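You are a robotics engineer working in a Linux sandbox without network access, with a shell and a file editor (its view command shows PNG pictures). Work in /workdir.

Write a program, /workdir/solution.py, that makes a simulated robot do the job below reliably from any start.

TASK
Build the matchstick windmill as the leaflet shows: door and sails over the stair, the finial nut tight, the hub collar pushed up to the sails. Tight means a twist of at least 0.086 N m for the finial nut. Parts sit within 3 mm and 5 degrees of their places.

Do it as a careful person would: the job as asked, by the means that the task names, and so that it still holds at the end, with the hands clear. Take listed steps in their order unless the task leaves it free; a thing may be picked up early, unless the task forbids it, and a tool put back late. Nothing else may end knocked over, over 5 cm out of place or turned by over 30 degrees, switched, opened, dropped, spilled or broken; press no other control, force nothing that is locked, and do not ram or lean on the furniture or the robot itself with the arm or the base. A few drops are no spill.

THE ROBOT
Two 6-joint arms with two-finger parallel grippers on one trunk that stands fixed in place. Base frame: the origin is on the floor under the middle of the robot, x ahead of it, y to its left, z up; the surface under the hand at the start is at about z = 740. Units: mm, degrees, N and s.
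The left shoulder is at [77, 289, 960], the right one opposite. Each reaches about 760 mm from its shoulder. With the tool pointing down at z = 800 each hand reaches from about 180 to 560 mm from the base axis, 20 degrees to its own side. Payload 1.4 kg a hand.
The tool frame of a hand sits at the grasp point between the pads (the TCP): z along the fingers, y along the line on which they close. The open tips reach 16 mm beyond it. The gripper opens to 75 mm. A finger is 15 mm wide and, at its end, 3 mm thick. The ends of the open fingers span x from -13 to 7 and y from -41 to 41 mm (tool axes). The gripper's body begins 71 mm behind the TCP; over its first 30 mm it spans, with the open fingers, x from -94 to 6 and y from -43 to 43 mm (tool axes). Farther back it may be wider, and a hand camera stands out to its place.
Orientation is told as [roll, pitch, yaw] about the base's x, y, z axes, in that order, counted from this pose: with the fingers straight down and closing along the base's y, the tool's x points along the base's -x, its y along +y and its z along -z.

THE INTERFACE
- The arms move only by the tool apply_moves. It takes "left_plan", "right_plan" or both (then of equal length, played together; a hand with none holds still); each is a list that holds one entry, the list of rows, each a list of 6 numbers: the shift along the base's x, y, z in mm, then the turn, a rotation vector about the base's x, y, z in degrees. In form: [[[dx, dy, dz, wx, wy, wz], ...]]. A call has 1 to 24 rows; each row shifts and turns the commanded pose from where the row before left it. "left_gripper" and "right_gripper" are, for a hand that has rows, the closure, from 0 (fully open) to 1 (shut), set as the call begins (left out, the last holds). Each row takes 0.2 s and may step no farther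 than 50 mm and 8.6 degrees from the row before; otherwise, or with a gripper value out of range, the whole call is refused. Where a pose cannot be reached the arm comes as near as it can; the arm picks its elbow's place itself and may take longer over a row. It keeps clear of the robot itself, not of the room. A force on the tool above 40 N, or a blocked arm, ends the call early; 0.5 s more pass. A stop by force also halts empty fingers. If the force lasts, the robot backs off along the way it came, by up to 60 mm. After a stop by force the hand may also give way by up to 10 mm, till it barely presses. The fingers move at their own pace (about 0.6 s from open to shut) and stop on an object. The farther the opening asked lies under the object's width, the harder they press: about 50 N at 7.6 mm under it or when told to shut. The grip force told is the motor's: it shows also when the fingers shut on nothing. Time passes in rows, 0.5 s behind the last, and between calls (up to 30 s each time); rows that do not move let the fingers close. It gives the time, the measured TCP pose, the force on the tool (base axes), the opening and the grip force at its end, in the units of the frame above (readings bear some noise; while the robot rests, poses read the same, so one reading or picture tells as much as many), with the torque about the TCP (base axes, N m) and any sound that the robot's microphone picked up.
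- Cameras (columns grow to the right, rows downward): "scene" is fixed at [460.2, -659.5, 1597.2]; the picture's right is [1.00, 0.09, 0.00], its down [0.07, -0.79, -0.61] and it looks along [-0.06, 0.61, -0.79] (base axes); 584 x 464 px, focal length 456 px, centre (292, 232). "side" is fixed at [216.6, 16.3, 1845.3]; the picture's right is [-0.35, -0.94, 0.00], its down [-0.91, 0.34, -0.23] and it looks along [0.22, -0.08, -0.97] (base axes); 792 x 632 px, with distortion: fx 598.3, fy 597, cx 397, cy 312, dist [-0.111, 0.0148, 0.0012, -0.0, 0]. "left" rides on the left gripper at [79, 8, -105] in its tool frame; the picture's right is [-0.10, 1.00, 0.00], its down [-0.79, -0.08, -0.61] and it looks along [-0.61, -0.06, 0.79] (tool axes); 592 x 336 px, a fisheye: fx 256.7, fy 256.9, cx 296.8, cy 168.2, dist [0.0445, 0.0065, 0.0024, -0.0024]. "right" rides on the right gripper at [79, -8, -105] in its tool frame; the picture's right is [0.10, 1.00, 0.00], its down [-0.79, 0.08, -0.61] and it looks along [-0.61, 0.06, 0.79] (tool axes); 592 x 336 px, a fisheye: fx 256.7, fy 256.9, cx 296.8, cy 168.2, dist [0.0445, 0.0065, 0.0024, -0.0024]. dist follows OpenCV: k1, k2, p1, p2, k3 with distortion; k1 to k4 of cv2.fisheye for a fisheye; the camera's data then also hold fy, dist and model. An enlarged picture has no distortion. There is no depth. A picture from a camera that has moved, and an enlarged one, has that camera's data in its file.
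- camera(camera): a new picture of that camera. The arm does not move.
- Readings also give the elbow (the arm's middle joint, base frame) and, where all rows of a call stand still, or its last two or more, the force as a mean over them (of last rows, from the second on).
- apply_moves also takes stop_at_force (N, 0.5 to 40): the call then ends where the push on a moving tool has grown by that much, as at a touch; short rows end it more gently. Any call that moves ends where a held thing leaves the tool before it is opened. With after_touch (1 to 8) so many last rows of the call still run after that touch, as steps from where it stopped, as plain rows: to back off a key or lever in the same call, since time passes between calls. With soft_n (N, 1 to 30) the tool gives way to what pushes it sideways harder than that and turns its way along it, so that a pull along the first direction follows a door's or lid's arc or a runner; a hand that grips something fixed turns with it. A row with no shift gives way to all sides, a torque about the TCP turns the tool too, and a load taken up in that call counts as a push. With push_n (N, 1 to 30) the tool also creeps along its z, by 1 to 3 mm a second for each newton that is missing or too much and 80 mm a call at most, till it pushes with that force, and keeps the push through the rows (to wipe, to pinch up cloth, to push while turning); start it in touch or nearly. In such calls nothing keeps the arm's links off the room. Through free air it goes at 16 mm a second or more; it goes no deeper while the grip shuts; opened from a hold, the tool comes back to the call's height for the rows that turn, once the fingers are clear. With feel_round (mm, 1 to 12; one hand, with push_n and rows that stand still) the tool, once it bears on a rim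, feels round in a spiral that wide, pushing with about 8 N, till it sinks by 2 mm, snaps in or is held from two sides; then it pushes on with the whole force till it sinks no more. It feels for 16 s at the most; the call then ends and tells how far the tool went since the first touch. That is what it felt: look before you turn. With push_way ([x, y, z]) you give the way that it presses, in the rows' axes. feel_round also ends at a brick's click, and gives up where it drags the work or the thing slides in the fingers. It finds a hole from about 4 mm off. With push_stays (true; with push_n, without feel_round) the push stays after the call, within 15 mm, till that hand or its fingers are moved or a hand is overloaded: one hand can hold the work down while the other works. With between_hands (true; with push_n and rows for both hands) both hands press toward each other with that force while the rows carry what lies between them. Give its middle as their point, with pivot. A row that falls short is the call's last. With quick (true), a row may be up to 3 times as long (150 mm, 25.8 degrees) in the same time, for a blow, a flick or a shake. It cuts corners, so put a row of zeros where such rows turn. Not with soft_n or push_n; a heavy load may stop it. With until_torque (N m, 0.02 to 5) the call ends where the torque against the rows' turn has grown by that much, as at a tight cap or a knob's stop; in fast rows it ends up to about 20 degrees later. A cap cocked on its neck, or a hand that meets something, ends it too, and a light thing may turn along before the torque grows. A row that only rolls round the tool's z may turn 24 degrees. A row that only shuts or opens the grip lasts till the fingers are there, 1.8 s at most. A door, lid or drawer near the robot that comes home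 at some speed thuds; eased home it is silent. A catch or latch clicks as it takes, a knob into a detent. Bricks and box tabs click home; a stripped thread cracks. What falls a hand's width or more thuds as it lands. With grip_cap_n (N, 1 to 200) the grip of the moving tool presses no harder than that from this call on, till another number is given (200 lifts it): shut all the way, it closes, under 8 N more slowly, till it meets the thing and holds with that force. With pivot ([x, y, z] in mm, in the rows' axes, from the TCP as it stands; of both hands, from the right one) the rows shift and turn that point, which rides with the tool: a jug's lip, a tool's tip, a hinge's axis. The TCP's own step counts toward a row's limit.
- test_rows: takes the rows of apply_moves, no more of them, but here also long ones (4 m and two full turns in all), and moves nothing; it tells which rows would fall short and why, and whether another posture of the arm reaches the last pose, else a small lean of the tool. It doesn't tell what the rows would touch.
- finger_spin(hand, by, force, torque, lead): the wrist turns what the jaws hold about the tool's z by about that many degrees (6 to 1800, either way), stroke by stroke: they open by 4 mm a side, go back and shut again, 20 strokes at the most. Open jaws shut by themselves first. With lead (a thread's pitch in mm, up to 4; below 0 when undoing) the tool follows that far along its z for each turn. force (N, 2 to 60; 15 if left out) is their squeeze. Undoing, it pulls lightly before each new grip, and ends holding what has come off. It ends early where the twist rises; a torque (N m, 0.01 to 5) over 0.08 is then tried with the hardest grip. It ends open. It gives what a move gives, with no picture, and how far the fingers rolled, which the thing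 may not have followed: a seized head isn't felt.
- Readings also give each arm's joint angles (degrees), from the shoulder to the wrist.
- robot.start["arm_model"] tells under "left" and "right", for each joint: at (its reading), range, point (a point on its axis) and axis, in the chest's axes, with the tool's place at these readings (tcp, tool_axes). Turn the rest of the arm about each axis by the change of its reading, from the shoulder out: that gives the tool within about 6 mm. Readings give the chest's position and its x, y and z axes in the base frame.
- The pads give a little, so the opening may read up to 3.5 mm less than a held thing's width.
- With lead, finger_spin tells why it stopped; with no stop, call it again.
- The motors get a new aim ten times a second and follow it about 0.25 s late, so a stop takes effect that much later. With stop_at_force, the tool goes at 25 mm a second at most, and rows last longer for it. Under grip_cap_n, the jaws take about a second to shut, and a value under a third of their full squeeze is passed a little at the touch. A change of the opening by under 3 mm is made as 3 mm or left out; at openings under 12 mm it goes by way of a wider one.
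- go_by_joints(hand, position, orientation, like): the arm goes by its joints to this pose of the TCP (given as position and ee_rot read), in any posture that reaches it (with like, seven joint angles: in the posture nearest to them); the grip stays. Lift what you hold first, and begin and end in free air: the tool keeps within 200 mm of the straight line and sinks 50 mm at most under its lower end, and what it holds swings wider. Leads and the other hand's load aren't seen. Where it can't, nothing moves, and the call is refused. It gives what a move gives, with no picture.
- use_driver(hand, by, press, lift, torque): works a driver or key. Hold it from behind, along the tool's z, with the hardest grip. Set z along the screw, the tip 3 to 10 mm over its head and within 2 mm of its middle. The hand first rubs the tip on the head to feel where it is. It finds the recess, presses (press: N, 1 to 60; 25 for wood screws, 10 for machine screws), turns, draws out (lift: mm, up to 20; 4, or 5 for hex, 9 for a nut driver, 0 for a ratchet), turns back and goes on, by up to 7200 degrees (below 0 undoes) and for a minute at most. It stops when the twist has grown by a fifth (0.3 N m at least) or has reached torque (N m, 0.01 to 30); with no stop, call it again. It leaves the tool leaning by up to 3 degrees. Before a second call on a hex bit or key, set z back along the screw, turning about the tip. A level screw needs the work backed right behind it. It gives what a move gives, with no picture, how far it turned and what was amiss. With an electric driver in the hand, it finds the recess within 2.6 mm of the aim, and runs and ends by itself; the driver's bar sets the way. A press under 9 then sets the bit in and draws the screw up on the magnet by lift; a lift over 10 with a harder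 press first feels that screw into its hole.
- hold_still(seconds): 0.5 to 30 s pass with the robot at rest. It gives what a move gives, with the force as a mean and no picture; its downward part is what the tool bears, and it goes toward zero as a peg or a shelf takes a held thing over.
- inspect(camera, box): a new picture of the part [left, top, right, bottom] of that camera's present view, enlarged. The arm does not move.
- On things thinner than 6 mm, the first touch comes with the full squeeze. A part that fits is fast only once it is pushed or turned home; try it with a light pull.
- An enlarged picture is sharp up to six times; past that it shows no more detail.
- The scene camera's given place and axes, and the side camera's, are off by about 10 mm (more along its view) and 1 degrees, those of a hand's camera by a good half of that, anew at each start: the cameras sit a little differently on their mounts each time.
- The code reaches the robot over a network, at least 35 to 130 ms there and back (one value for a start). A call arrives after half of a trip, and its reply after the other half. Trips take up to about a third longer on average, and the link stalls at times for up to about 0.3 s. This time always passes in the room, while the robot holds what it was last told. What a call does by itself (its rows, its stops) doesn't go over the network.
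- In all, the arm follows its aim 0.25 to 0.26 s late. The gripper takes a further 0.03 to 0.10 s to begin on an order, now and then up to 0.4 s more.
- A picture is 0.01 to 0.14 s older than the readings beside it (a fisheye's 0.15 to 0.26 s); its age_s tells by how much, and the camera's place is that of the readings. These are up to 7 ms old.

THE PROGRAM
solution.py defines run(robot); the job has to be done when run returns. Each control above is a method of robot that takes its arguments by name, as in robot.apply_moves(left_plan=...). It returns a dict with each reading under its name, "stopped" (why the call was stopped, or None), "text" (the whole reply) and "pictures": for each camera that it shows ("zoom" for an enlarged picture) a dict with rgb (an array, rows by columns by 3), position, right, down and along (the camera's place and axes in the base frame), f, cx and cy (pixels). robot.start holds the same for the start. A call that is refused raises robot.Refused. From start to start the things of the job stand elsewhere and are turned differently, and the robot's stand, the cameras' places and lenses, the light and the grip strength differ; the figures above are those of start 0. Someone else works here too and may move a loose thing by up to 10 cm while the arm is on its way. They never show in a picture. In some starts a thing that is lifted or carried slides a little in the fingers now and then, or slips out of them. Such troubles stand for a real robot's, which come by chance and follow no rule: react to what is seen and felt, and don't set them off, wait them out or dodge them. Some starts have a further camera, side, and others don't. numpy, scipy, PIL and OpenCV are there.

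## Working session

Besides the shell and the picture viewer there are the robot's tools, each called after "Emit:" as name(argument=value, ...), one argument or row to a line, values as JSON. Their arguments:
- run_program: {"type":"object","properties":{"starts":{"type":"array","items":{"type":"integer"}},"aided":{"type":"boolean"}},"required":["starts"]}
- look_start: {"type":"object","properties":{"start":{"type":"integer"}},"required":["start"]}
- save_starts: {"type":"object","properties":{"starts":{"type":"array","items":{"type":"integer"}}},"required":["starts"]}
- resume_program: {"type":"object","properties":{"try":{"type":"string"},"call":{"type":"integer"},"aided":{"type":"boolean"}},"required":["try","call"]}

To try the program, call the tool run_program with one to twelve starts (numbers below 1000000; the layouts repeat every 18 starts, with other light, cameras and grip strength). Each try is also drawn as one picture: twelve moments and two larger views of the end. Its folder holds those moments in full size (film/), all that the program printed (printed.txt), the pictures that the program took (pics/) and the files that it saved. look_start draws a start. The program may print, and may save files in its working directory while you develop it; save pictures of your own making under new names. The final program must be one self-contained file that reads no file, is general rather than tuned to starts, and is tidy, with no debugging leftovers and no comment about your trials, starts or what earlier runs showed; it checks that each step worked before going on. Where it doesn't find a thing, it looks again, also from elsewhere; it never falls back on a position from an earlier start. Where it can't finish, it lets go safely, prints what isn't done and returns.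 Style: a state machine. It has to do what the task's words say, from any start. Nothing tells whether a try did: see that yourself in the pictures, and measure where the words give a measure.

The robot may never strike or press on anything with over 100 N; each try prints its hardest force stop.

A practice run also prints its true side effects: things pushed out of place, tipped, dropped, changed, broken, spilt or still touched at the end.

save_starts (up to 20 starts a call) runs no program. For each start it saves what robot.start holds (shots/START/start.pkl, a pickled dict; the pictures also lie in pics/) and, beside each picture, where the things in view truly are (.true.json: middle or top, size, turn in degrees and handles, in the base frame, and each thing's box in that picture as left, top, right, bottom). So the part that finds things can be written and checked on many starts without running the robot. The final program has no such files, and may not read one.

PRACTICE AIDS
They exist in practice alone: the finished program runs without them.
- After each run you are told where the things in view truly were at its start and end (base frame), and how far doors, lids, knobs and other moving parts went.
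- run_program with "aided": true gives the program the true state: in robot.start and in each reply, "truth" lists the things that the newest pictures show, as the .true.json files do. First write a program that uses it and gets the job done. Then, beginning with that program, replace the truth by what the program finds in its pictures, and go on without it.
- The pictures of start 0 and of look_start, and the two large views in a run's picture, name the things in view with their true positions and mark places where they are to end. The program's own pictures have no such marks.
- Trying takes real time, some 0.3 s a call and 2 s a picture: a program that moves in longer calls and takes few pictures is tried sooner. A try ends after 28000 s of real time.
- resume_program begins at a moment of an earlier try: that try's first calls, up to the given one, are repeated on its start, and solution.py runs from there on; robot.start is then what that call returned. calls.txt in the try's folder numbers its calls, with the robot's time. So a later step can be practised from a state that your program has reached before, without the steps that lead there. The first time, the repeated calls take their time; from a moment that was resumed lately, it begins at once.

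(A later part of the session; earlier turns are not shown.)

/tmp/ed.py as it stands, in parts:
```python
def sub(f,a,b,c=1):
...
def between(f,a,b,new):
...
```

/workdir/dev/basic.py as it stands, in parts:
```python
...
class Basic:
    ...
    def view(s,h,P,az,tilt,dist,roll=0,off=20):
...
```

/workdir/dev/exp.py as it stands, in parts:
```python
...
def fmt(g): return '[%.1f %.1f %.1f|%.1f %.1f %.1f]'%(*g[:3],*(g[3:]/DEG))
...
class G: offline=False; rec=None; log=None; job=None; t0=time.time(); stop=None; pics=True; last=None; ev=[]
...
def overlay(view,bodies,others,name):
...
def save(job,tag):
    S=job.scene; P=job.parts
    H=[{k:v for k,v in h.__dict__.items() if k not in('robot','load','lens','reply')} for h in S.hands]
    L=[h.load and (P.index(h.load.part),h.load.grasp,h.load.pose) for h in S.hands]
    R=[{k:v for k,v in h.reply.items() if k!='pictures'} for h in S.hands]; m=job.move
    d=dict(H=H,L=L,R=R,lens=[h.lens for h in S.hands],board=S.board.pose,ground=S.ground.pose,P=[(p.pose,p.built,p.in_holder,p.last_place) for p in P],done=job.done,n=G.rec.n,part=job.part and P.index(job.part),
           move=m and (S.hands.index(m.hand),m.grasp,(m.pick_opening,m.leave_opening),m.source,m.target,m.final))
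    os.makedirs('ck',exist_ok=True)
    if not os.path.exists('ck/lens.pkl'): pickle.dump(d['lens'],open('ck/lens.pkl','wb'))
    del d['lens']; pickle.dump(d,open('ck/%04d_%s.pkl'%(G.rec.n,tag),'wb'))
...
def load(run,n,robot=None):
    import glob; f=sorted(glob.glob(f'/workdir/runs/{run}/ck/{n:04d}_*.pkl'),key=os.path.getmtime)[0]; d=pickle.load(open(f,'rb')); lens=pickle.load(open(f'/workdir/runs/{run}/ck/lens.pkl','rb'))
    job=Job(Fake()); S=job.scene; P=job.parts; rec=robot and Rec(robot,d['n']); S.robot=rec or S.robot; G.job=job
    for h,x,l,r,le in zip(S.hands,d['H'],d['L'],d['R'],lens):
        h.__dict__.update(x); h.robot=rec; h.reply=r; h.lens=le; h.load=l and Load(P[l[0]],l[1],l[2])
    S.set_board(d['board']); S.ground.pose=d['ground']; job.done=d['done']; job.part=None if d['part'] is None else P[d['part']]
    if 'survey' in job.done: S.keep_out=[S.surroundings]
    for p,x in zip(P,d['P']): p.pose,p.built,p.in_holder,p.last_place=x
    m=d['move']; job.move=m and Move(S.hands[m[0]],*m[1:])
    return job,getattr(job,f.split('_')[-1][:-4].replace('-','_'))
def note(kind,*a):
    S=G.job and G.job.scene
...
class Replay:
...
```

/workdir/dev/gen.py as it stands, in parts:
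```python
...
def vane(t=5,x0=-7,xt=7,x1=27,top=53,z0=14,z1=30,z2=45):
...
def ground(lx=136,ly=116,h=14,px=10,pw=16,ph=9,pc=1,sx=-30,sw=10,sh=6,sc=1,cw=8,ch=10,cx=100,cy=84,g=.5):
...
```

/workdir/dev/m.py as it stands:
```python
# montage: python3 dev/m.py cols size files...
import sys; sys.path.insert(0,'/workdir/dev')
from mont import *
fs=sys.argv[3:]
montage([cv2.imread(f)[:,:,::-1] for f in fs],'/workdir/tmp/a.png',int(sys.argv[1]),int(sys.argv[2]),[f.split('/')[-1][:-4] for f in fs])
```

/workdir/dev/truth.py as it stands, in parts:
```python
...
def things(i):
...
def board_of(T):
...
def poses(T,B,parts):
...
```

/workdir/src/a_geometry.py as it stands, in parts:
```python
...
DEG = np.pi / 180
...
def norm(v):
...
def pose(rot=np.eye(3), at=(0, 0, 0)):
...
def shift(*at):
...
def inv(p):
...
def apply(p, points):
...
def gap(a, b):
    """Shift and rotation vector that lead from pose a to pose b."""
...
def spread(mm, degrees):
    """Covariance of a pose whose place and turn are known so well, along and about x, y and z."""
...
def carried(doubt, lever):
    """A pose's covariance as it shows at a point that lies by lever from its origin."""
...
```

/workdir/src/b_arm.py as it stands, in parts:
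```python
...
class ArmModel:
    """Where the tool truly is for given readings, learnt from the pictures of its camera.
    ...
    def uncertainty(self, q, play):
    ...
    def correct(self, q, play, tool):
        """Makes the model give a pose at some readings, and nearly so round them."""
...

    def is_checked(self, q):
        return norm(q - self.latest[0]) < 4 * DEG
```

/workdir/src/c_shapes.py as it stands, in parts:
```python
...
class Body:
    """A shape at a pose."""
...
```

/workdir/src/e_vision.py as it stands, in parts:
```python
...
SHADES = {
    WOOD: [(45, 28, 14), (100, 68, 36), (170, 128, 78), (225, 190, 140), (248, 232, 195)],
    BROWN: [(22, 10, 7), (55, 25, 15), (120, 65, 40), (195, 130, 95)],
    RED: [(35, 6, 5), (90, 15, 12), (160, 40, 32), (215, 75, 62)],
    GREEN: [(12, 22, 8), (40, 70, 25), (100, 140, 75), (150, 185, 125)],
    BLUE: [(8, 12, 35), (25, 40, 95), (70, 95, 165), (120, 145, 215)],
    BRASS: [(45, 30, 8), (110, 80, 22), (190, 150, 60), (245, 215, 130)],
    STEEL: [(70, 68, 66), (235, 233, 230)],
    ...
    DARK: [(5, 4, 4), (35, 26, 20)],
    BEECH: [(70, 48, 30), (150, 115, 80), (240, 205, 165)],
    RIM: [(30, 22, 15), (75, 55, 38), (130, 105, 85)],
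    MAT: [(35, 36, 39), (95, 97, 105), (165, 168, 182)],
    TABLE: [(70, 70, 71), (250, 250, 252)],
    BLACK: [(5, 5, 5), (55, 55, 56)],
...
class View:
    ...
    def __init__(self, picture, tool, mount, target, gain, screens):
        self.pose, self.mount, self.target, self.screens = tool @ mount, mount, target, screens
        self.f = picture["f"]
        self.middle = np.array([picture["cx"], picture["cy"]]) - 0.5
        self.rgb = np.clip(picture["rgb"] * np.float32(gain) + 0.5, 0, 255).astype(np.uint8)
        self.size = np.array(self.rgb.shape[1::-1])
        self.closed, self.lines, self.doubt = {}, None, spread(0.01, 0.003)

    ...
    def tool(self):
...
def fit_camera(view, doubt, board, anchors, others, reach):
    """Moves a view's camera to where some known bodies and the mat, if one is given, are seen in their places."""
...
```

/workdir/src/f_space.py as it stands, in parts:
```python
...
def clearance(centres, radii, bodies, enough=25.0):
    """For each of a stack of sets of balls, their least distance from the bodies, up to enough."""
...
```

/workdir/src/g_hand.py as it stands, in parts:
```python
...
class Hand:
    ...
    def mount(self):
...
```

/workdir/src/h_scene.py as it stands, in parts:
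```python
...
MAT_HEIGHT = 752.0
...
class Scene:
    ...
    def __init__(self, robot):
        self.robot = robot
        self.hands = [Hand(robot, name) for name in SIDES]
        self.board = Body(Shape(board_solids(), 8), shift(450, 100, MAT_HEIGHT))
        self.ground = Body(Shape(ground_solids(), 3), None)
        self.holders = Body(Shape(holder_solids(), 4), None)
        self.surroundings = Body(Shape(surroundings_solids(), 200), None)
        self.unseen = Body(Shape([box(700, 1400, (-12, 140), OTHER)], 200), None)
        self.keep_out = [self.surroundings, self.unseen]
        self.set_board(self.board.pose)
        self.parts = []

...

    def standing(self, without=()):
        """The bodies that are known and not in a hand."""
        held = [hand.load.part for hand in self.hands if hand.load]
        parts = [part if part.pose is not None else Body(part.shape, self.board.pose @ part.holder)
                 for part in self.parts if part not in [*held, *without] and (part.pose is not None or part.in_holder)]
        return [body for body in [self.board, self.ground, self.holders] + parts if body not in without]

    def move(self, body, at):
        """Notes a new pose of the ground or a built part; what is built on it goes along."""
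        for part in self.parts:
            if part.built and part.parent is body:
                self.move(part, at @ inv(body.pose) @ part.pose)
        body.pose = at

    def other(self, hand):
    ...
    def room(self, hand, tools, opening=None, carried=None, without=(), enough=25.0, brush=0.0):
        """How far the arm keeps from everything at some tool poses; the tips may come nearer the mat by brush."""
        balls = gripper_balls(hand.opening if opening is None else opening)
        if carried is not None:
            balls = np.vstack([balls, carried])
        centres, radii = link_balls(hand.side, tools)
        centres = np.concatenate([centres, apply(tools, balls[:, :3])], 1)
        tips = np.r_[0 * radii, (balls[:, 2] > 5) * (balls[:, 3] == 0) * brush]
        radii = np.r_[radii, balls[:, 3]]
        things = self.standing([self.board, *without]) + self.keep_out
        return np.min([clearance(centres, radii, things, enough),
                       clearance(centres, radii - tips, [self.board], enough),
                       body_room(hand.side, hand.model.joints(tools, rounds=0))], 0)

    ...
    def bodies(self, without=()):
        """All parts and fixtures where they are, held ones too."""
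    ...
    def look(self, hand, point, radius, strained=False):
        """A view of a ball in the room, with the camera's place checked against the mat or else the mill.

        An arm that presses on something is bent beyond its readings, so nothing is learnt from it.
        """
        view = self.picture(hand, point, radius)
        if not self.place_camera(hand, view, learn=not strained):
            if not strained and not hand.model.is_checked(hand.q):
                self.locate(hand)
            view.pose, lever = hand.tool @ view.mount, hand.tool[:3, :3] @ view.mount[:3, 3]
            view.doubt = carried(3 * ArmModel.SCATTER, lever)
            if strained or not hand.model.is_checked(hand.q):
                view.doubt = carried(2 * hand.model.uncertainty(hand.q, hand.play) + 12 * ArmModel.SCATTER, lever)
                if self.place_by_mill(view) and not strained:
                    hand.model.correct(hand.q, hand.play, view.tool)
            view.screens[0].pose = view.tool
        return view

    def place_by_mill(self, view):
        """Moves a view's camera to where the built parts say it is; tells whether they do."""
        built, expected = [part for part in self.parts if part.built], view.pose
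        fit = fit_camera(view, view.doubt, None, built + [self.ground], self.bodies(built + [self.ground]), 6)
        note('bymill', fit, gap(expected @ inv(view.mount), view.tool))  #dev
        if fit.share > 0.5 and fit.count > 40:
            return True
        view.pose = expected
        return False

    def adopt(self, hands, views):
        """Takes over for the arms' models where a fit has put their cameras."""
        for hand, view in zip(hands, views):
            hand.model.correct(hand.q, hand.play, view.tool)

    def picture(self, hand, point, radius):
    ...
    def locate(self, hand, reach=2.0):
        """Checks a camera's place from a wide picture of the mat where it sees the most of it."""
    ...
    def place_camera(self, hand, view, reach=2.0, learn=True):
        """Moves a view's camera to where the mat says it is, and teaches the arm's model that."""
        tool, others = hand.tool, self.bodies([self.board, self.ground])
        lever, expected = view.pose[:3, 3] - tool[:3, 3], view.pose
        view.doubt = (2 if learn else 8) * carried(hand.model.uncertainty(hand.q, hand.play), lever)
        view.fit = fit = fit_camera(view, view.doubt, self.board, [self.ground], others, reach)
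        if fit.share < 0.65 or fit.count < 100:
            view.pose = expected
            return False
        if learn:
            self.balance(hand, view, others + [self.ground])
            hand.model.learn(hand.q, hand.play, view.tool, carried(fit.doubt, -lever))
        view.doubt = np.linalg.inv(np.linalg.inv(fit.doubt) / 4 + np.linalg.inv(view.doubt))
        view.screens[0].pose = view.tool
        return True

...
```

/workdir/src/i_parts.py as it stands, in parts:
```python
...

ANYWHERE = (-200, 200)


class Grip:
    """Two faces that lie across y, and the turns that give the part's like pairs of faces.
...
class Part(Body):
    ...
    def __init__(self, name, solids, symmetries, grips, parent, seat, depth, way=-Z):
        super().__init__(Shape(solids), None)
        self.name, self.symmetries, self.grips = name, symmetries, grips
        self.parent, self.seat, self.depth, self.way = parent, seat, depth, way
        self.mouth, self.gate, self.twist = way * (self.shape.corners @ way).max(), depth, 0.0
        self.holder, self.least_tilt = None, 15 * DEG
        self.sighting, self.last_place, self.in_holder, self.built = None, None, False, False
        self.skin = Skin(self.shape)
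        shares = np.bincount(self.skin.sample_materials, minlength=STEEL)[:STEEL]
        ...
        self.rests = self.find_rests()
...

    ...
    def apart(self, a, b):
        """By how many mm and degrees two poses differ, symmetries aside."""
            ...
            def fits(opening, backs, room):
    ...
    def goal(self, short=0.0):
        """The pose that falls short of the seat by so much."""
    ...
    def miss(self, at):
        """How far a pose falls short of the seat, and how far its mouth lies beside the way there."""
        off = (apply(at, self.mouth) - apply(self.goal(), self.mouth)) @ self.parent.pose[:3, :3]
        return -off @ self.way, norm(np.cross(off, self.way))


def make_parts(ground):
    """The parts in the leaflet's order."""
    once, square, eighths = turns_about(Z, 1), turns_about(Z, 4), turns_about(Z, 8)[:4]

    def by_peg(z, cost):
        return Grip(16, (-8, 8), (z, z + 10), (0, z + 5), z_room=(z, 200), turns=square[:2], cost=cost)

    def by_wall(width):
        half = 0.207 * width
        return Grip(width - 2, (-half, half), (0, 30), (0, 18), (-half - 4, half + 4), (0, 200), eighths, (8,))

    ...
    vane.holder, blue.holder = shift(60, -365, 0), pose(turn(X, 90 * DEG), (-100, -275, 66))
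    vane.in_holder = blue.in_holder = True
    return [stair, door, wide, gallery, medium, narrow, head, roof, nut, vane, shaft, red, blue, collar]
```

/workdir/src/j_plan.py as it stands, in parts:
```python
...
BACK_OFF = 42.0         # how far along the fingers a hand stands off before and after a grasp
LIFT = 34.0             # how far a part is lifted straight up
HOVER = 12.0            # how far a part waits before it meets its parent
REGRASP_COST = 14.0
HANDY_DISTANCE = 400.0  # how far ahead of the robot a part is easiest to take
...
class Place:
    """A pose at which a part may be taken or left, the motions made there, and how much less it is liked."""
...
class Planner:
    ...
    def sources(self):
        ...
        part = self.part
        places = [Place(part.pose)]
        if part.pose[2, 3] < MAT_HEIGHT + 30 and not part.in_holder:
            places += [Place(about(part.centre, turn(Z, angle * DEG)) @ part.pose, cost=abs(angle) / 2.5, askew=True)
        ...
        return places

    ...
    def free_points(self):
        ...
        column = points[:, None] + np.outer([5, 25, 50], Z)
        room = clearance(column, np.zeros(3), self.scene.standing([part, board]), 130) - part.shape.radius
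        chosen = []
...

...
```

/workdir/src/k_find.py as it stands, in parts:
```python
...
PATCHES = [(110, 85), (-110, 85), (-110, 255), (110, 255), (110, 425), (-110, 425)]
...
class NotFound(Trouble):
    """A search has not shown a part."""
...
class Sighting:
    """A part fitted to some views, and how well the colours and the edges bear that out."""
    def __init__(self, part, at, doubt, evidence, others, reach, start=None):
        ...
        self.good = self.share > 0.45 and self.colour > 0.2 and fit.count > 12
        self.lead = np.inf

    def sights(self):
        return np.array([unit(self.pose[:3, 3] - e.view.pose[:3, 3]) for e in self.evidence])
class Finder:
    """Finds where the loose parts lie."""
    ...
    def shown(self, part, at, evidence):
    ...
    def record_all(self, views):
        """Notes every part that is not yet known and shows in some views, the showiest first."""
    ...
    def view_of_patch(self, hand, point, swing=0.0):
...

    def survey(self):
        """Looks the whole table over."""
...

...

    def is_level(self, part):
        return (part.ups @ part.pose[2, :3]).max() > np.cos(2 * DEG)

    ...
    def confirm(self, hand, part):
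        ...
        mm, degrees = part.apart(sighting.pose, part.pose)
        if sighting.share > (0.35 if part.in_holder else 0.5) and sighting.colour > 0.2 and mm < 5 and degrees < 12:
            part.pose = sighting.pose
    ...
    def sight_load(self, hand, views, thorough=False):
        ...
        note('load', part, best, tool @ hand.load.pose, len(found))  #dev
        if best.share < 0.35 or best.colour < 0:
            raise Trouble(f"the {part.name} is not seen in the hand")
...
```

View /workdir/tmp/a.png

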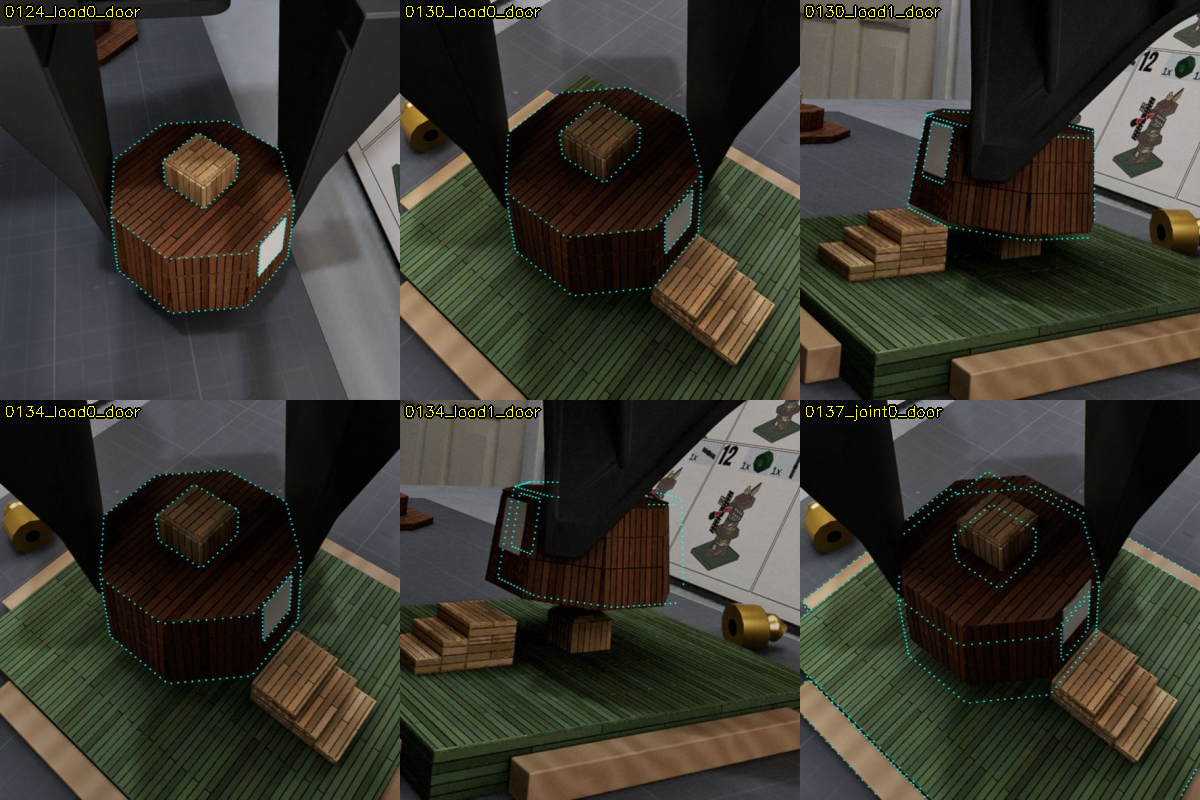

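```bash
cd /workdir; echo 21; sed -n '3,24p;152,172p' runs/039_start21/log.txt | cut -c1-150; echo 28; sed -n '50,57p;258,290p' runs/039_start28/log.txt | cut -c1-150; echo 20; grep -n 'nut' runs/039_start20/log.txt | head -8 | cut -c1-150
```

```text
21
58  seen gallery [ 98.1 304.2  14.4] up [-0.0, -0.0, 1.0] s0.85 c2.3 lead 17.6 n3
58  seen door tier [106.1 119.2  20.6] up [-0.0, 0.0, 1.0] s0.94 c2.3 lead 6.6 n4
58  seen wide tier [-117.8  -22.9   20.5] up [0.0, -0.0, 1.0] s0.95 c2.2 lead 44.9 n3
58  seen medium tier [-170.6  251.2   16. ] up [-0.28, 0.07, 0.96] s0.88 c1.7 lead 7.9 n1
58  seen narrow tier [-95.8 383.2  20.5] up [0.0, 0.0, 1.0] s0.93 c1.6 lead 28.5 n2
58  seen roof [  77.2 -434.9    8.1] up [-0.23, -0.16, 0.96] s0.89 c1.4 lead 28.2 n2
58  seen red sail [ 147.3 -356.1   34. ] up [0.72, 0.66, -0.2] s0.55 c0.9 lead 34.2 n2
58  seen wind shaft [ -73.3 -139.9    8. ] up [0.0, 1.0, -0.0] s0.95 c2.0 lead 24.6 n3
58  seen stair [  3.4 212.2   6.4] up [-0.0, 0.0, 1.0] s0.90 c2.0 lead 33.0 n5
58  seen finial nut [145.5  -4.5   9.5] up [1.0, 0.04, 0.02] s0.81 c1.7 lead 19.8 n5
58  seen tail vane [ -96.4 -425.9   10.2] up [-0.74, -0.42, 0.52] s0.65 c1.0 lead 4.4 n1
142 == locate stair 255s
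142 == plan stair 255s
142  plan L cost 2.9 w 24 open 40 40 lean 0 q [ 19.  33. 110.  37.  89.  19.]
142 == take stair 255s
147  confirm [0.0 0.0 0.0|0.0 -0.0 -0.0] s0.00 c-2.5 cam 0.76/59
147 !! the stair is not where it was confirm<take<take<run
147 == recover stair 263s
149 == locate stair 264s
151  seen stair [  2.3 297.1   6.6] up [-0.0, 0.0, 1.0] s0.96 c2.2 lead 7.3 n1
151 == plan stair 267s
151  plan L cost 4.1 w 24 open 40 40 lean 20 q [17. 50. 85. 63. 83. 16.]
340 == check_seat narrow tier 558s
342  joint own [-0.2 0.4 -0.1|-0.4 -0.1 -0.5] 0.86 par [-0.3 -0.1 0.0|-0.5 -0.1 -0.4] 0.98 cam 0.91/166 0.92/209
342  seat -0.1 aside 0.3 abs [-0.7 1.3 -0.1|0.4 -0.1 -0.6]
342 == locate head 560s
392  seen hub collar [ -99.9 -369.7   11. ] up [-0.0, 1.0, -0.0] s0.98 c0.3 lead 0.2 n1
417  seen head [ -34.8 -448.7   28.6] up [-0.04, 0.54, 0.84] s0.67 c2.1 lead 2.5 n1
421 !! the head is not where it was examine<locate<run
421 == recover head 698s
423 == locate head 699s
497  seen head [ -31.2 -477.6    7.8] up [-0.0, 1.0, 0.0] s0.77 c0.6 lead 17.3 n3
497 == plan head 859s
497  plan RL cost 26.2 w 26 open 42 42 lean 10 q [ 49.  50.  83.  48.  99. -98.]
497 == take head 860s
502  confirm [1.2 -0.0 -0.0|0.0 0.0 0.1] s0.60 c-0.6 cam 0.65/13
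502 !! the head is not where it was confirm<take<take<run
502 == recover head 867s
504 == locate head 868s
574  seen head [ -31.1 -477.3    8. ] up [-0.0, 1.0, 0.0] s0.72 c0.2 lead 31.4 n4
574 == plan head 1019s
574  plan RL cost 28.7 w 26 open 42 42 lean 10 q [  42.   53.   73.   59.   79. -105.]
574 == take head 1020s
28
128 == plan door tier 223s
128  plan L cost 1.6 w 58 open 74 74 lean 30 q [ 16.  45.  90.  17. 100.  11.]
128 == take door tier 223s
133  confirm [-0.4 1.5 -0.0|-0.0 -0.0 0.5] s0.03 c-2.1 cam 0.73/331
133  seen door tier [ 24.9 113.5  20.4] up [0.0, -0.0, 1.0] s0.94 c2.1 lead 6.0 n1
133 !! the door tier lies otherwise than was thought confirm<take<take<run
133 == recover door tier 231s
135 == locate door tier 232s
445  missed [3.0 3.9 1.2|-0.3 0.5 0.2]
446  closed 16.8 17.8
449  load [-0.1 -0.4 -1.1|0.1 -0.0 0.2] s0.87 c0.6 n1 cam 0.75/95
449 == plan finial nut 719s
449  plan L cost 3.5 w 17.8 open None 33.8 lean 90 q [ 33.  30. 120. -59. 154.  -2.]
449 == present finial nut 720s
454  bymill 0.92/168 [0.0 0.0 0.6|-0.1 -0.3 -0.0]
455  load [0.7 0.5 0.8|0.2 0.3 0.1] s0.81 c1.5 n1 cam 0.00/0 0.85/162
455 == join finial nut 735s
458  joint own [-0.3 -0.0 -0.8|0.2 0.1 0.1] 0.83 par [0.0 -0.0 0.2|0.1 0.0 0.0] 0.96 cam 0.00/0 0.83/163
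462  peck 0 5.6 9.5 [-4.   2.6  4.3]
463  bymill 0.96/188 [-1.5 0.4 0.5|-0.0 -0.3 0.2]
464  joint own [0.6 0.3 -0.3|-0.2 0.9 0.1] 0.78 par [0.5 0.1 -0.1|0.1 0.8 -0.3] 0.95 cam 0.00/0 0.88/151
469 == check_seat finial nut 772s
470  bymill 0.28/54 [-0.6 -0.0 0.3|0.1 0.0 -0.0]
471  joint own [-0.8 -0.2 -0.2|-1.1 -1.3 0.1] 0.75 par [0.4 -0.0 -0.0|-0.4 0.1 -1.7] 0.22 cam 0.00/0 0.81/176
471 !! the finial nut is not where it was check_seat<check_seat<run
471 == recover finial nut 773s
473 == locate finial nut 774s
582 !! the finial nut is not to be found search<locate<run
582 == recover finial nut 975s
584 == locate finial nut 976s
692 !! the finial nut is not to be found search<locate<run
692 == recover finial nut 1174s
694 == locate finial nut 1175s
802 !! the finial nut is not to be found search<locate<run
802 == recover finial nut 1370s
804 == locate finial nut 1371s
895  seen finial nut [ 107.1 -284.1    9. ] up [0.97, 0.26, 0.0] s0.46 c2.0 lead 1.1 n1
899 !! the finial nut is not where it was examine<locate<run
899 == recover finial nut 1529s
20
14:61  seen finial nut [ -62.  -249.1    8.9] up [0.97, 0.26, -0.0] s0.59 c1.3 lead 3.0 n2
207:381 == locate finial nut 587s
208:386 !! the finial nut is not where it was examine<locate<run
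209:386 == recover finial nut 595s
210:388 == locate finial nut 596s
211:397  seen finial nut [ -62.9 -245.2    8.9] up [1.0, 0.0, 0.0] s0.73 c1.0 lead inf n1
212:397 == plan finial nut 611s
214:397 == take finial nut 611s
```

```bash
cd /workdir; python3 dev/m.py 3 400 runs/039_start21/o/0417_seen_head.jpg runs/039_start21/o/0497_seen_head.jpg runs/039_start21/o/0502_confirm_head.jpg runs/039_start21/o/0058_seen_tail.jpg runs/039_start28/o/0471_joint*; cat dev/truth.py
```

```text
# poses of the parts from the practice truth (yaw + tilt only; tilted ones need a fit)
import json,glob,sys; sys.path[:0]=['/workdir/src','/workdir/dev']
from n_job import *
NAMES={'door stair':'stair','mill gallery':'gallery','mill head':'head','mill roof':'roof'}
def things(i):
    out={}
    for f in glob.glob(f'/workdir/shots/{i%18}/pics/*.true.json'):
        for t in json.load(open(f))['things']: out[t['name'],tuple(t['centre'])]=t
    return list(out.values())
def board_of(T):
    t=[t for t in T if t['name']=='hub collar']
    if t: return np.array(t[0]['centre'][:2])+[100,370]
    t=[t for t in T if t['name']=='wind shaft']; return np.round(np.array(t[0]['centre'][:2])+[73,140])
def poses(T,B,parts):
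    P={p.name:p for p in parts}; out={}
    for t in T:
        n=NAMES.get(t['name'],t['name']); c=np.array(t['centre'])
        if n=='sail arm': n='blue sail' if c[2]>800 else 'red sail'
        if n not in P: continue
        R=turn(Z,(t['yaw']+90)*DEG)
        if n in('wind shaft','hub collar'): R=np.eye(3)
        elif n=='blue sail': R=turn(X,90*DEG)
        elif n=='finial nut' and t['tilt']>45: R=turn(Z,t['yaw']*DEG)@turn(Y,90*DEG)
        elif t['tilt']>60: R=R@(turn(Y,90*DEG) if n=='red sail' else turn(X,90*DEG))
        elif t['tilt']>3:
            d=c[:2]-B; k=np.argmax(abs(d)-BOARD_SIZE/2); o=np.eye(3)[k]*np.sign(d[k]); R=turn(np.cross(Z,o),t['tilt']*DEG)@R
        out[n]=pose(R,c-R@P[n].shape.centre)
    return out
```

View /workdir/tmp/a.png

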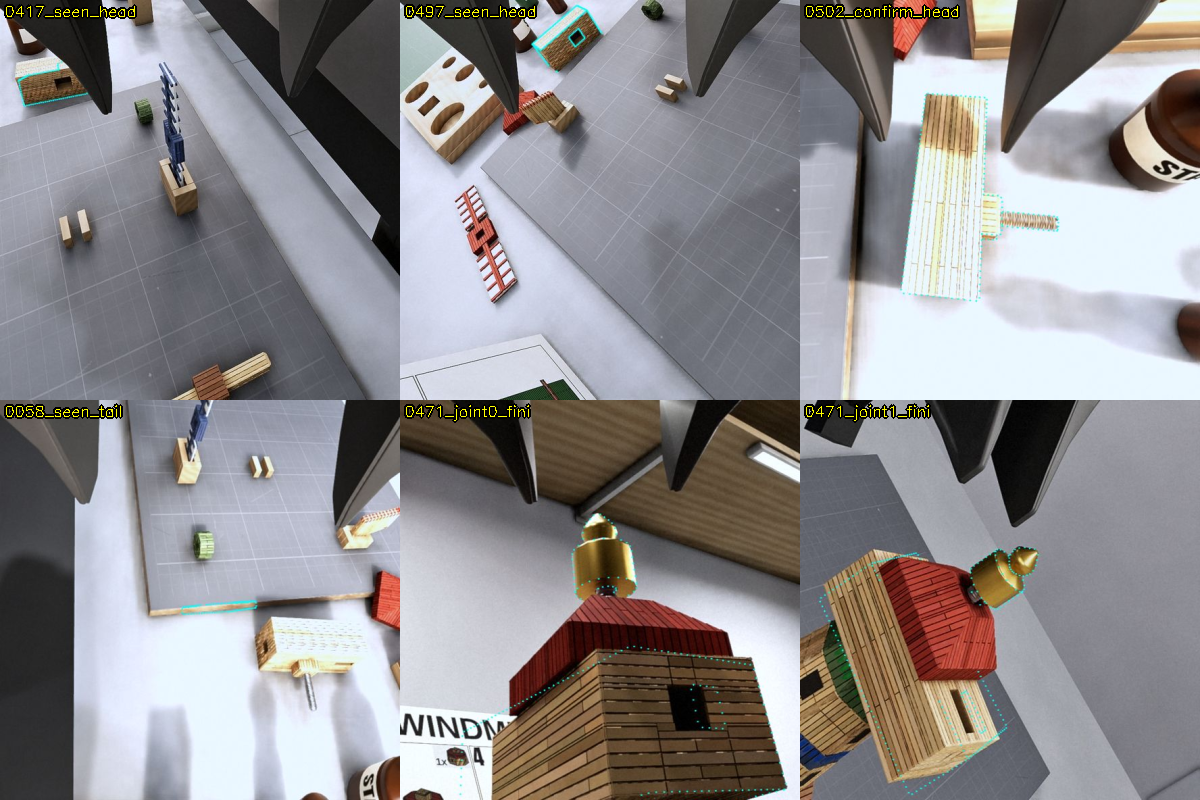

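```bash
cd /workdir; export OMP_NUM_THREADS=1 OPENBLAS_NUM_THREADS=1; cat dev/ed.py; cp -r src tmp/src_039; cat > tmp/e1.py <<'E'
import sys; sys.path.insert(0,'/workdir/dev')
from ed import *
# --- vision: overexposure
sub('src/e_vision.py',"(225, 190, 140), (248, 232, 195)],","(225, 190, 140), (248, 232, 190), (255, 252, 220), (255, 255, 250)],")
sub('src/e_vision.py',"(120, 65, 40), (195, 130, 95)],","(120, 65, 40), (195, 130, 95), (240, 165, 120)],")
sub('src/e_vision.py',"(160, 40, 32), (215, 75, 62)],","(160, 40, 32), (215, 75, 62), (255, 110, 92)],")
sub('src/e_vision.py',"(100, 140, 75), (150, 185, 125)],","(100, 140, 75), (150, 185, 125), (195, 235, 160)],")
sub('src/e_vision.py',"(70, 95, 165), (120, 145, 215)],","(70, 95, 165), (120, 145, 215), (155, 185, 255)],")
sub('src/e_vision.py',"(190, 150, 60), (245, 215, 130)],","(190, 150, 60), (245, 215, 130), (255, 252, 165)],")
sub('src/e_vision.py',"(150, 115, 80), (240, 205, 165)],","(150, 115, 80), (240, 205, 165), (255, 250, 225)],")
sub('src/e_vision.py',"TABLE: [(70, 70, 71), (250, 250, 252)],","TABLE: [(70, 70, 71), (250, 250, 252), (255, 255, 255)],")
sub('src/e_vision.py','''        self.rgb = np.clip(picture["rgb"] * np.float32(gain) + 0.5, 0, 255).astype(np.uint8)
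''','''        glare = np.clip((picture["rgb"] - np.float32(235)) / 15, 0, 1)
        gain = np.maximum(np.float32(gain), glare + np.float32(gain) * (1 - glare))
        self.rgb = np.clip(picture["rgb"] * gain + 0.5, 0, 255).astype(np.uint8)
''')
# --- arm model
sub('src/b_arm.py','''    def is_checked(self, q):
        return norm(q - self.latest[0]) < 4 * DEG
''','''    def strayed(self, q):
        """By how many degrees the joints have turned since the latest picture that checked them."""
        return norm(q - self.latest[0]) / DEG
''')
# --- scene
between('src/h_scene.py','    def standing(self, without=()):','    def move(self, body, at):','''    def standing(self, without=()):
        """The bodies that are known and not in a hand."""
        held = [hand.load.part for hand in self.hands if hand.load]
        parts = [part for part in self.parts if part.pose is not None and part not in held]
        return [body for body in [self.board, self.ground, self.holders] + parts if body not in without]

    def obstacles(self, without=()):
        """What stands above the board, with the holders and seats in which a part might be."""
        parts = [part for part in self.parts if part not in without]
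        filled = [Body(p.shape, self.board.pose @ p.holder) for p in parts if p.holder is not None and not p.in_holder]
        filled += [Body(p.shape, p.goal()) for p in parts if p.pose is None and p.handled and p.parent.built]
        return self.standing([self.board, *without]) + filled + self.keep_out

''')
sub('src/h_scene.py','''        things = self.standing([self.board, *without]) + self.keep_out
        return np.min([clearance(centres, radii, things, enough),''','''        return np.min([clearance(centres, radii, self.obstacles(without), enough),''')
sub('src/h_scene.py','''        self.holders = Body(''','''        self.ground.built = True
        self.holders = Body(''')
between('src/h_scene.py','        view = self.picture(hand, point, radius)\n        if not self.place_camera(hand, view, learn=not strained):','    def adopt(self','''        view = self.picture(hand, point, radius)
        if self.place_camera(hand, view, learn=not strained):
            return view
        if not strained and hand.model.strayed(hand.q) > 4:
            self.locate(hand)
        strayed = np.inf if strained else hand.model.strayed(hand.q)
        view.pose, lever = hand.tool @ view.mount, hand.tool[:3, :3] @ view.mount[:3, 3]
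        doubt = carried(2 * hand.model.uncertainty(hand.q, hand.play) + 12 * ArmModel.SCATTER, lever)
        placed = strayed > 0.3 and self.place_by_mill(view, doubt)
        if placed and not strained:
            hand.model.correct(hand.q, hand.play, view.tool)
        view.doubt = doubt if placed or strayed > 4 else carried(3 * ArmModel.SCATTER, lever)
        view.screens[0].pose = view.tool
        return view

    def place_by_mill(self, view, doubt):
        """Moves a view's camera to where the built parts say it is; tells whether they do."""
        built, expected = [part for part in self.parts if part.built], view.pose
        fit = fit_camera(view, doubt, None, built + [self.ground], self.bodies(built + [self.ground]), 6)
        note('bymill', fit, gap(expected @ inv(view.mount), view.tool))  #dev
        if fit.share > 0.5 and fit.count > 40:
            return True
        view.pose = expected
        return False

''')
between('src/h_scene.py','        view.doubt = (2 if learn else 8) * carried(','        if learn:\n            self.balance','''        doubt, fits = carried(hand.model.uncertainty(hand.q, hand.play), lever), []
        for widening, distance in ((2 if learn else 8, reach), (40, max(reach, 8))):
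            if not fits or fits[0][0].share < 0.72 and fits[0][0].expected > 100 and len(hand.model.sightings) > 2:
                view.pose = expected
                fits.append((fit_camera(view, widening * doubt, self.board, [self.ground], others, distance), widening))
        fit, widening = max(fits, key=lambda option: option[0].count - option[1] / 4)
        view.fit = fit  #dev
        if fit.share < 0.65 or fit.count < 100:
            view.pose = expected
            return False
        view.pose, view.doubt = fit.pose, widening * doubt
''')
# --- parts
sub('src/i_parts.py','''        self.sighting, self.last_place, self.in_holder, self.built = None, None, False, False
''','''        self.sighting, self.last_place = None, None
        self.in_holder = self.handled = self.built = False
''')
sub('src/i_parts.py','''    vane.in_holder = blue.in_holder = True
''','')
sub('src/i_parts.py','''        return -off @ self.way, norm(np.cross(off, self.way))
''','''        return -off @ self.way, norm(np.cross(off, self.way))

    def is_at_seat(self, at):
        """Whether a pose lies on the last stretch of the way to the seat."""
        short, aside = self.miss(at) if self.parent.built else (np.inf, np.inf)
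        return -6 < short < self.depth + 6 and aside < 8

    def lift(self, at):
        """The motion that takes the part from a pose into free air: off its seat, or else straight up."""
        if self.is_at_seat(at):
            return self.goal(self.depth + HOVER) @ inv(self.goal(self.miss(at)[0]))
        return shift(LIFT * Z)
''')
sub('src/i_parts.py','''ANYWHERE = (-200, 200)
''','''ANYWHERE = (-200, 200)
LIFT = 34.0             # how far a part is lifted straight up
HOVER = 12.0            # how far a part waits before it meets its parent
''')
sub('src/j_plan.py','''LIFT = 34.0             # how far a part is lifted straight up
HOVER = 12.0            # how far a part waits before it meets its parent
''','')
sub('src/j_plan.py','''        places = [Place(part.pose)]
        if part.pose[2, 3] < MAT_HEIGHT + 30 and not part.in_holder:''','''        lift = part.lift(part.pose)[:3, 3]
        places = [Place(part.pose, (shift(lift / 2), shift(lift)))]
        if part.pose[2, 3] < MAT_HEIGHT + 30 and not part.in_holder and not part.is_at_seat(part.pose):''')
sub('src/j_plan.py',"self.scene.standing([part, board]), 130)","self.scene.obstacles([part, *self.scene.keep_out]), 130)")
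sub('src/h_scene.py',"        return self.standing([self.board, *without]) + filled + self.keep_out\n","        return self.standing([self.board, *without]) + filled + [b for b in self.keep_out if b not in without]\n")
# --- finder
sub('src/k_find.py','''        self.lead = np.inf

''','''        self.sharp = self.share > 0.58 and self.colour > -0.8 and fit.count > 30
        self.lead = np.inf

''')
sub('src/k_find.py','''        if sighting.share > (0.35 if part.in_holder else 0.5) and sighting.colour > 0.2 and mm < 5 and degrees < 12:''','''        shown = sighting.sharp or sighting.share > (0.35 if part.in_holder else 0.5) and sighting.colour > 0.2
        if shown and mm < 5 and degrees < 12:''')
sub('src/k_find.py','''        if best.share < 0.35 or best.colour < 0:''','''        if not best.sharp and (best.share < 0.35 or best.colour < 0):''')
between('src/k_find.py','    def survey(self):','    def is_level(self','''    def survey(self, swing=0.0):
        """Looks the whole table over."""
        views = []
        for hand, (x, y) in itertools.product(self.scene.hands, PATCHES):
            with contextlib.suppress(NoWay):
                views.append(self.view_of_patch(hand, apply(self.scene.board.pose, (x, y * hand.side, 0)), swing))
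        self.record_all(views)

    def search(self, part):
        """Looks for a part round where it was last and then all over the table, from changing directions."""
        scene = self.scene
        points = apply(scene.board.pose, [(x, y * side, 0) for side in (1, -1) for x, y in PATCHES])
        if part.last_place is not None:
            points = np.vstack([(*part.last_place[:2], MAT_HEIGHT), points[np.argsort(norm(points - part.last_place))]])
        for swing in np.radians([0, 50, -50] + self.random.uniform(-10, 10, 3)):
            views = []
            for point in points:
                hand = scene.hands[int(point[1] < 200 * swing)]
                with contextlib.suppress(NoWay):
                    views = views[-3:] + [self.view_of_patch(hand, point, swing)]
                    self.record_all(views)
                if part.pose is not None:
                    return
        raise NotFound(f"the {part.name} is not to be found")

''')
# --- dev
sub('dev/exp.py',"P=[(p.pose,p.built,p.in_holder,p.last_place) for p in P]","P=[(p.pose,p.built,p.in_holder,p.last_place,p.handled) for p in P]")
sub('dev/exp.py',"    for p,x in zip(P,d['P']): p.pose,p.built,p.in_holder,p.last_place=x\n","""    for p,x in zip(P,d['P']):
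        p.pose,p.built,p.in_holder,p.last_place=x[:4]; p.handled=x[4] if len(x)>4 else p.built; p.in_holder=p.in_holder and p.pose is not None
        if p.handled: p.holder=None
""")
E
python3 tmp/e1.py; grep -n 'is_checked' src/*.py
cat > dev/t28.py <<'E'
# survey replays: what is found, against the truth
import sys; sys.path.insert(0,'/workdir/dev')
from exp import *
import glob
G.pics=False
for run in sys.argv[1:]:
    G.log=open('/dev/null','w'); G.offline=True; G.until=1e9
    n=int(os.path.basename(glob.glob(f'runs/{run}/ck/*_survey.pkl')[0])[:4]); job,st=load(run,n,Replay(run,n)); S=job.scene
    t=time.time()
    try: job.finder.survey()
    except Done: print('diverged')
    i=int(run.split('start')[1]); T=TR.things(i); B=TR.board_of(T); Q=TR.poses(T,B,S.parts); off=S.board.pose@inv(shift(*B,752)); out=[]
    for p in S.parts:
        if p.pose is None: out.append(p.name+' MISSING')
        elif p.name in Q:
            mm,dg=p.apart(p.pose,off@Q[p.name])
            if mm>4 or dg>15: out.append('%s %.0f/%.0f s%.2f c%.1f'%(p.name,mm,dg,p.sighting.share,p.sighting.colour))
        if p.holder is not None and p.pose is not None: out.append('(%s %.2f %.1f)'%(p.name[:4],p.sighting.share,p.sighting.colour))
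    print(run,'%.0fs'%(time.time()-t),out)
E
(python3 dev/t28.py 039_start20 039_start21 039_start26 & python3 dev/t28.py 039_start28 039_start32 039_start35; wait) 2>&1 | cut -c1-300
```

```text
def sub(f,a,b,c=1):
    f='/workdir/'+f; s=open(f).read(); assert a in s,(f,a[:60]); open(f,'w').write(s.replace(a,b,c))
def between(f,a,b,new):
    f='/workdir/'+f; s=open(f).read(); i=s.index(a); j=s.index(b,i+1) if b else len(s); open(f,'w').write(s[:i]+new+s[j:])
039_start20 13s ['(tail 0.59 0.6)', 'blue sail MISSING']
039_start21 20s ['head MISSING', 'finial nut 1/63 s0.80 c1.8', 'tail vane MISSING', '(blue 0.67 0.7)']
039_start26 15s ['tail vane 752/93 s0.92 c0.9', '(tail 0.92 0.9)', '(blue 0.73 0.7)']
039_start28 14s ['finial nut 0/68 s0.94 c1.9', '(tail 0.60 0.8)', '(blue 0.69 0.7)']
039_start32 14s ['finial nut 1/30 s0.74 c1.6', '(tail 0.59 1.1)', '(blue 0.64 0.6)']
039_start35 24s ['tail vane 252/93 s0.97 c1.3', '(tail 0.97 1.3)', '(blue 0.79 0.5)']
```

```bash
cd /workdir; export OMP_NUM_THREADS=1 OPENBLAS_NUM_THREADS=1; cat > dev/t29.py <<'E'
import sys; sys.path.insert(0,'/workdir/dev')
from exp import *
import glob
G.pics=True
orig=Finder.identify
def idf(self,part,evidence,near=None):
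    if part.holder is not None:
        at=self.scene.board.pose@part.holder; sh=self.shown(part,at,evidence); print(part.name,'shown',sh.round(2).tolist())
        showing=self.showing(part,at,evidence)
        if showing:
            h=Sighting(part,at,spread(1,2),showing,self.scene.bodies([part]),3); print('   ','%.2f c%.2f'%(h.share,h.colour),fmt(gap(at,h.pose)))
            for k,e in enumerate(showing[:2]): overlay(e.view,[Body(part.shape,h.pose)],[],'h%s_%s%d'%(run[-2:],part.name[:4],k))
    return orig(self,part,evidence,near)
Finder.identify=idf
for run in sys.argv[1:]:
    G.log=open('/dev/null','w'); G.offline=True; G.until=1e9
    n=int(os.path.basename(glob.glob(f'runs/{run}/ck/*_survey.pkl')[0])[:4]); job,st=load(run,n,Replay(run,n)); S=job.scene
    print(run); job.finder.survey()
E
rm -f tmp/o/*; (python3 dev/t29.py 039_start20 039_start21 >tmp/x1 & python3 dev/t29.py 039_start26 039_start35 > tmp/x2; wait); cat tmp/x1 tmp/x2 | cut -c1-150; ls tmp/o | grep -E '_h|tail'; grep -n -A12 'def vane_solids' src/d_kit.py
```

```text
039_start20
blue sail shown [0.0, 0.0, 0.0, 0.0, 0.0, 0.0, 0.0, 0.57, 0.0, 0.0, 0.05]
    0.62 c0.34 [0.3 -0.0 0.3|0.0 -0.3 0.1]
tail vane shown [0.0, 0.0, 0.0, 0.0, 0.0, 0.0, 0.0, 0.0, 0.5, 0.5, 0.62]
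    0.59 c0.59 [-0.3 -0.3 0.3|-1.2 0.3 -0.6]
blue sail shown [0.0, 0.0, 0.0, 0.0, 0.0, 0.0, 0.0, 0.48, 0.0, 0.0, 0.02]
    0.62 c0.20 [0.3 -0.0 0.3|0.1 -0.3 0.1]
039_start21
blue sail shown [0.0, 0.0, 0.0, 0.0, 0.0, 0.0, 0.0, 0.0, 0.62, 0.0, 0.0, 0.42]
    0.67 c0.67 [0.4 0.2 0.1|0.2 -0.4 -0.1]
tail vane shown [0.0, 0.0, 0.0, 0.0, 0.0, 0.0, 0.0, 0.0, 0.0, 0.52, 0.57, 0.58]
    0.61 c0.40 [0.1 0.1 0.0|-0.5 -0.2 0.1]
tail vane shown [0.0, 0.0, 0.0, 0.0, 0.0, 0.0, 0.0, 0.0, 0.0, 0.52, 0.57, 0.58]
    0.61 c0.40 [0.1 0.1 0.0|-0.5 -0.2 0.1]
039_start26
blue sail shown [0.0, 0.0, 0.0, 0.0, 0.0, 0.0, 0.0, 0.0, 0.67, 0.0, 0.0, 0.09]
    0.73 c0.66 [0.3 0.1 0.2|0.3 -1.0 0.2]
tail vane shown [0.0, 0.0, 0.0, 0.0, 0.0, 0.0, 0.0, 0.0, 0.17, 0.52, 0.57, 0.63]
    0.40 c0.22 [0.0 -0.5 0.1|-0.1 -0.1 0.7]
tail vane shown [0.0, 0.0, 0.0, 0.0, 0.0, 0.0, 0.0, 0.0, 0.08, 0.23, 0.23, 0.06]
039_start35
blue sail shown [0.0, 0.0, 0.0, 0.0, 0.0, 0.0, 0.0, 0.0, 0.7, 0.0, 0.0, 0.02]
    0.80 c0.49 [0.4 0.1 0.3|0.4 -1.1 0.1]
tail vane shown [0.0, 0.0, 0.0, 0.0, 0.0, 0.0, 0.0, 0.0, 0.0, 0.52, 0.54, 0.63]
    0.62 c-0.03 [0.0 0.6 0.3|0.1 -0.3 -0.0]
blue sail shown [0.0, 0.0, 0.0, 0.0, 0.0, 0.0, 0.0, 0.0, 0.65, 0.0, 0.0, 0.02]
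    0.79 c0.52 [0.4 0.1 0.3|0.5 -1.2 0.1]
tail vane shown [0.0, 0.0, 0.0, 0.0, 0.0, 0.0, 0.0, 0.0, 0.0, 0.52, 0.54, 0.63]
    0.62 c-0.03 [0.0 0.6 0.3|0.1 -0.3 -0.0]
0056_h35_blue0.jpg
0056_h35_tail0.jpg
0056_h35_tail1.jpg
0056_seen_head.jpg
0056_seen_hub .jpg
0056_seen_tail.jpg
0057_h26_blue0.jpg
0057_h26_tail0.jpg
0057_h26_tail1.jpg
0057_seen_head.jpg
0057_seen_hub .jpg
0057_seen_tail.jpg
0058_h21_blue0.jpg
0058_h21_blue1.jpg
0058_h21_tail0.jpg
0058_h21_tail1.jpg
0058_seen_hub .jpg
0061_h20_blue0.jpg
0061_h20_tail0.jpg
0061_h20_tail1.jpg
0061_seen_head.jpg
0061_seen_hub .jpg
0061_seen_tail.jpg
62:def vane_solids():
63-    outline = [(-7.5, 13), (8, 13), (26.5, 27), (26.5, 53), (-7.5, 39)]
64-    return [(np.array([(x, y, z) for x, z in outline for y in (-2.5, 2.5)], float), WOOD),
65-            box(15, 5, (0, 13), WOOD)]
66-
67-
68-def shaft_solids():
69-    return placed(LAID, [stack(4, [(-45.5, 6), (-44.5, 8), (18, 8), (19, 6)], WOOD),
70-                         stack(4, [(-16, 16), (0, 16)], BROWN)])
71-
72-
73-def sail_solids(colour):
74-    solids = [box(7, 23.5, 23.5, colour), box(7.2, 9.3, 9.3, DARK), box(5, 132, 4.3, colour)]
```

```bash
cd /workdir; python3 dev/m.py 3 420 tmp/o/0056_h35_tail0.jpg tmp/o/0056_h35_tail1.jpg tmp/o/0056_seen_tail.jpg tmp/o/0057_h26_tail0.jpg tmp/o/0057_h26_tail1.jpg tmp/o/0057_seen_tail.jpg; python3 - <<'E'
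import sys; sys.path.insert(0,'/workdir/dev')
import truth as TR, numpy as np
for i in range(18):
    T=TR.things(i); B=TR.board_of(T)
    print(i,[(t['name'][:4],(np.array(t['centre'])-[*B,752]).tolist(),t['yaw'],t['tilt']) for t in T if 'vane' in t['name']],end='; ')
E
```

```text
0 [('tail', [69.0, -365.0, 26.0], -90.0, 0)]; 1 [('tail', [69.0, -365.0, 26.0], -90.0, 0)]; 2 [('tail', [69.0, -365.0, 26.0], -90.0, 0)]; 3 [('tail', [69.0, -365.0, 26.0], -90.0, 0)]; 4 [('tail', [69.0, -365.0, 26.0], -90.0, 0)]; 5 [('tail', [69.0, -365.0, 26.0], -90.0, 0)]; 6 [('tail', [69.0, -365.0, 26.0], -90.0, 0)]; 7 [('tail', [69.0, -365.0, 26.0], -90.0, 0)]; 8 [('tail', [69.0, -365.0, 26.0], -90.0, 0)]; 9 [('tail', [69.0, -365.0, 26.0], -90.0, 0)]; 10 [('tail', [69.0, -365.0, 26.0], -90.0, 0)]; 11 [('tail', [69.0, -365.0, 26.0], -90.0, 0)]; 12 [('tail', [69.0, -365.0, 26.0], -90.0, 0)]; 13 [('tail', [69.0, -365.0, 26.0], -90.0, 0)]; 14 [('tail', [69.0, -365.0, 26.0], -90.0, 0)]; 15 [('tail', [69.0, -365.0, 26.0], -90.0, 0)]; 16 [('tail', [69.0, -365.0, 26.0], -90.0, 0)]; 17 [('tail', [69.0, -365.0, 26.0], -90.0, 0)]; 
```

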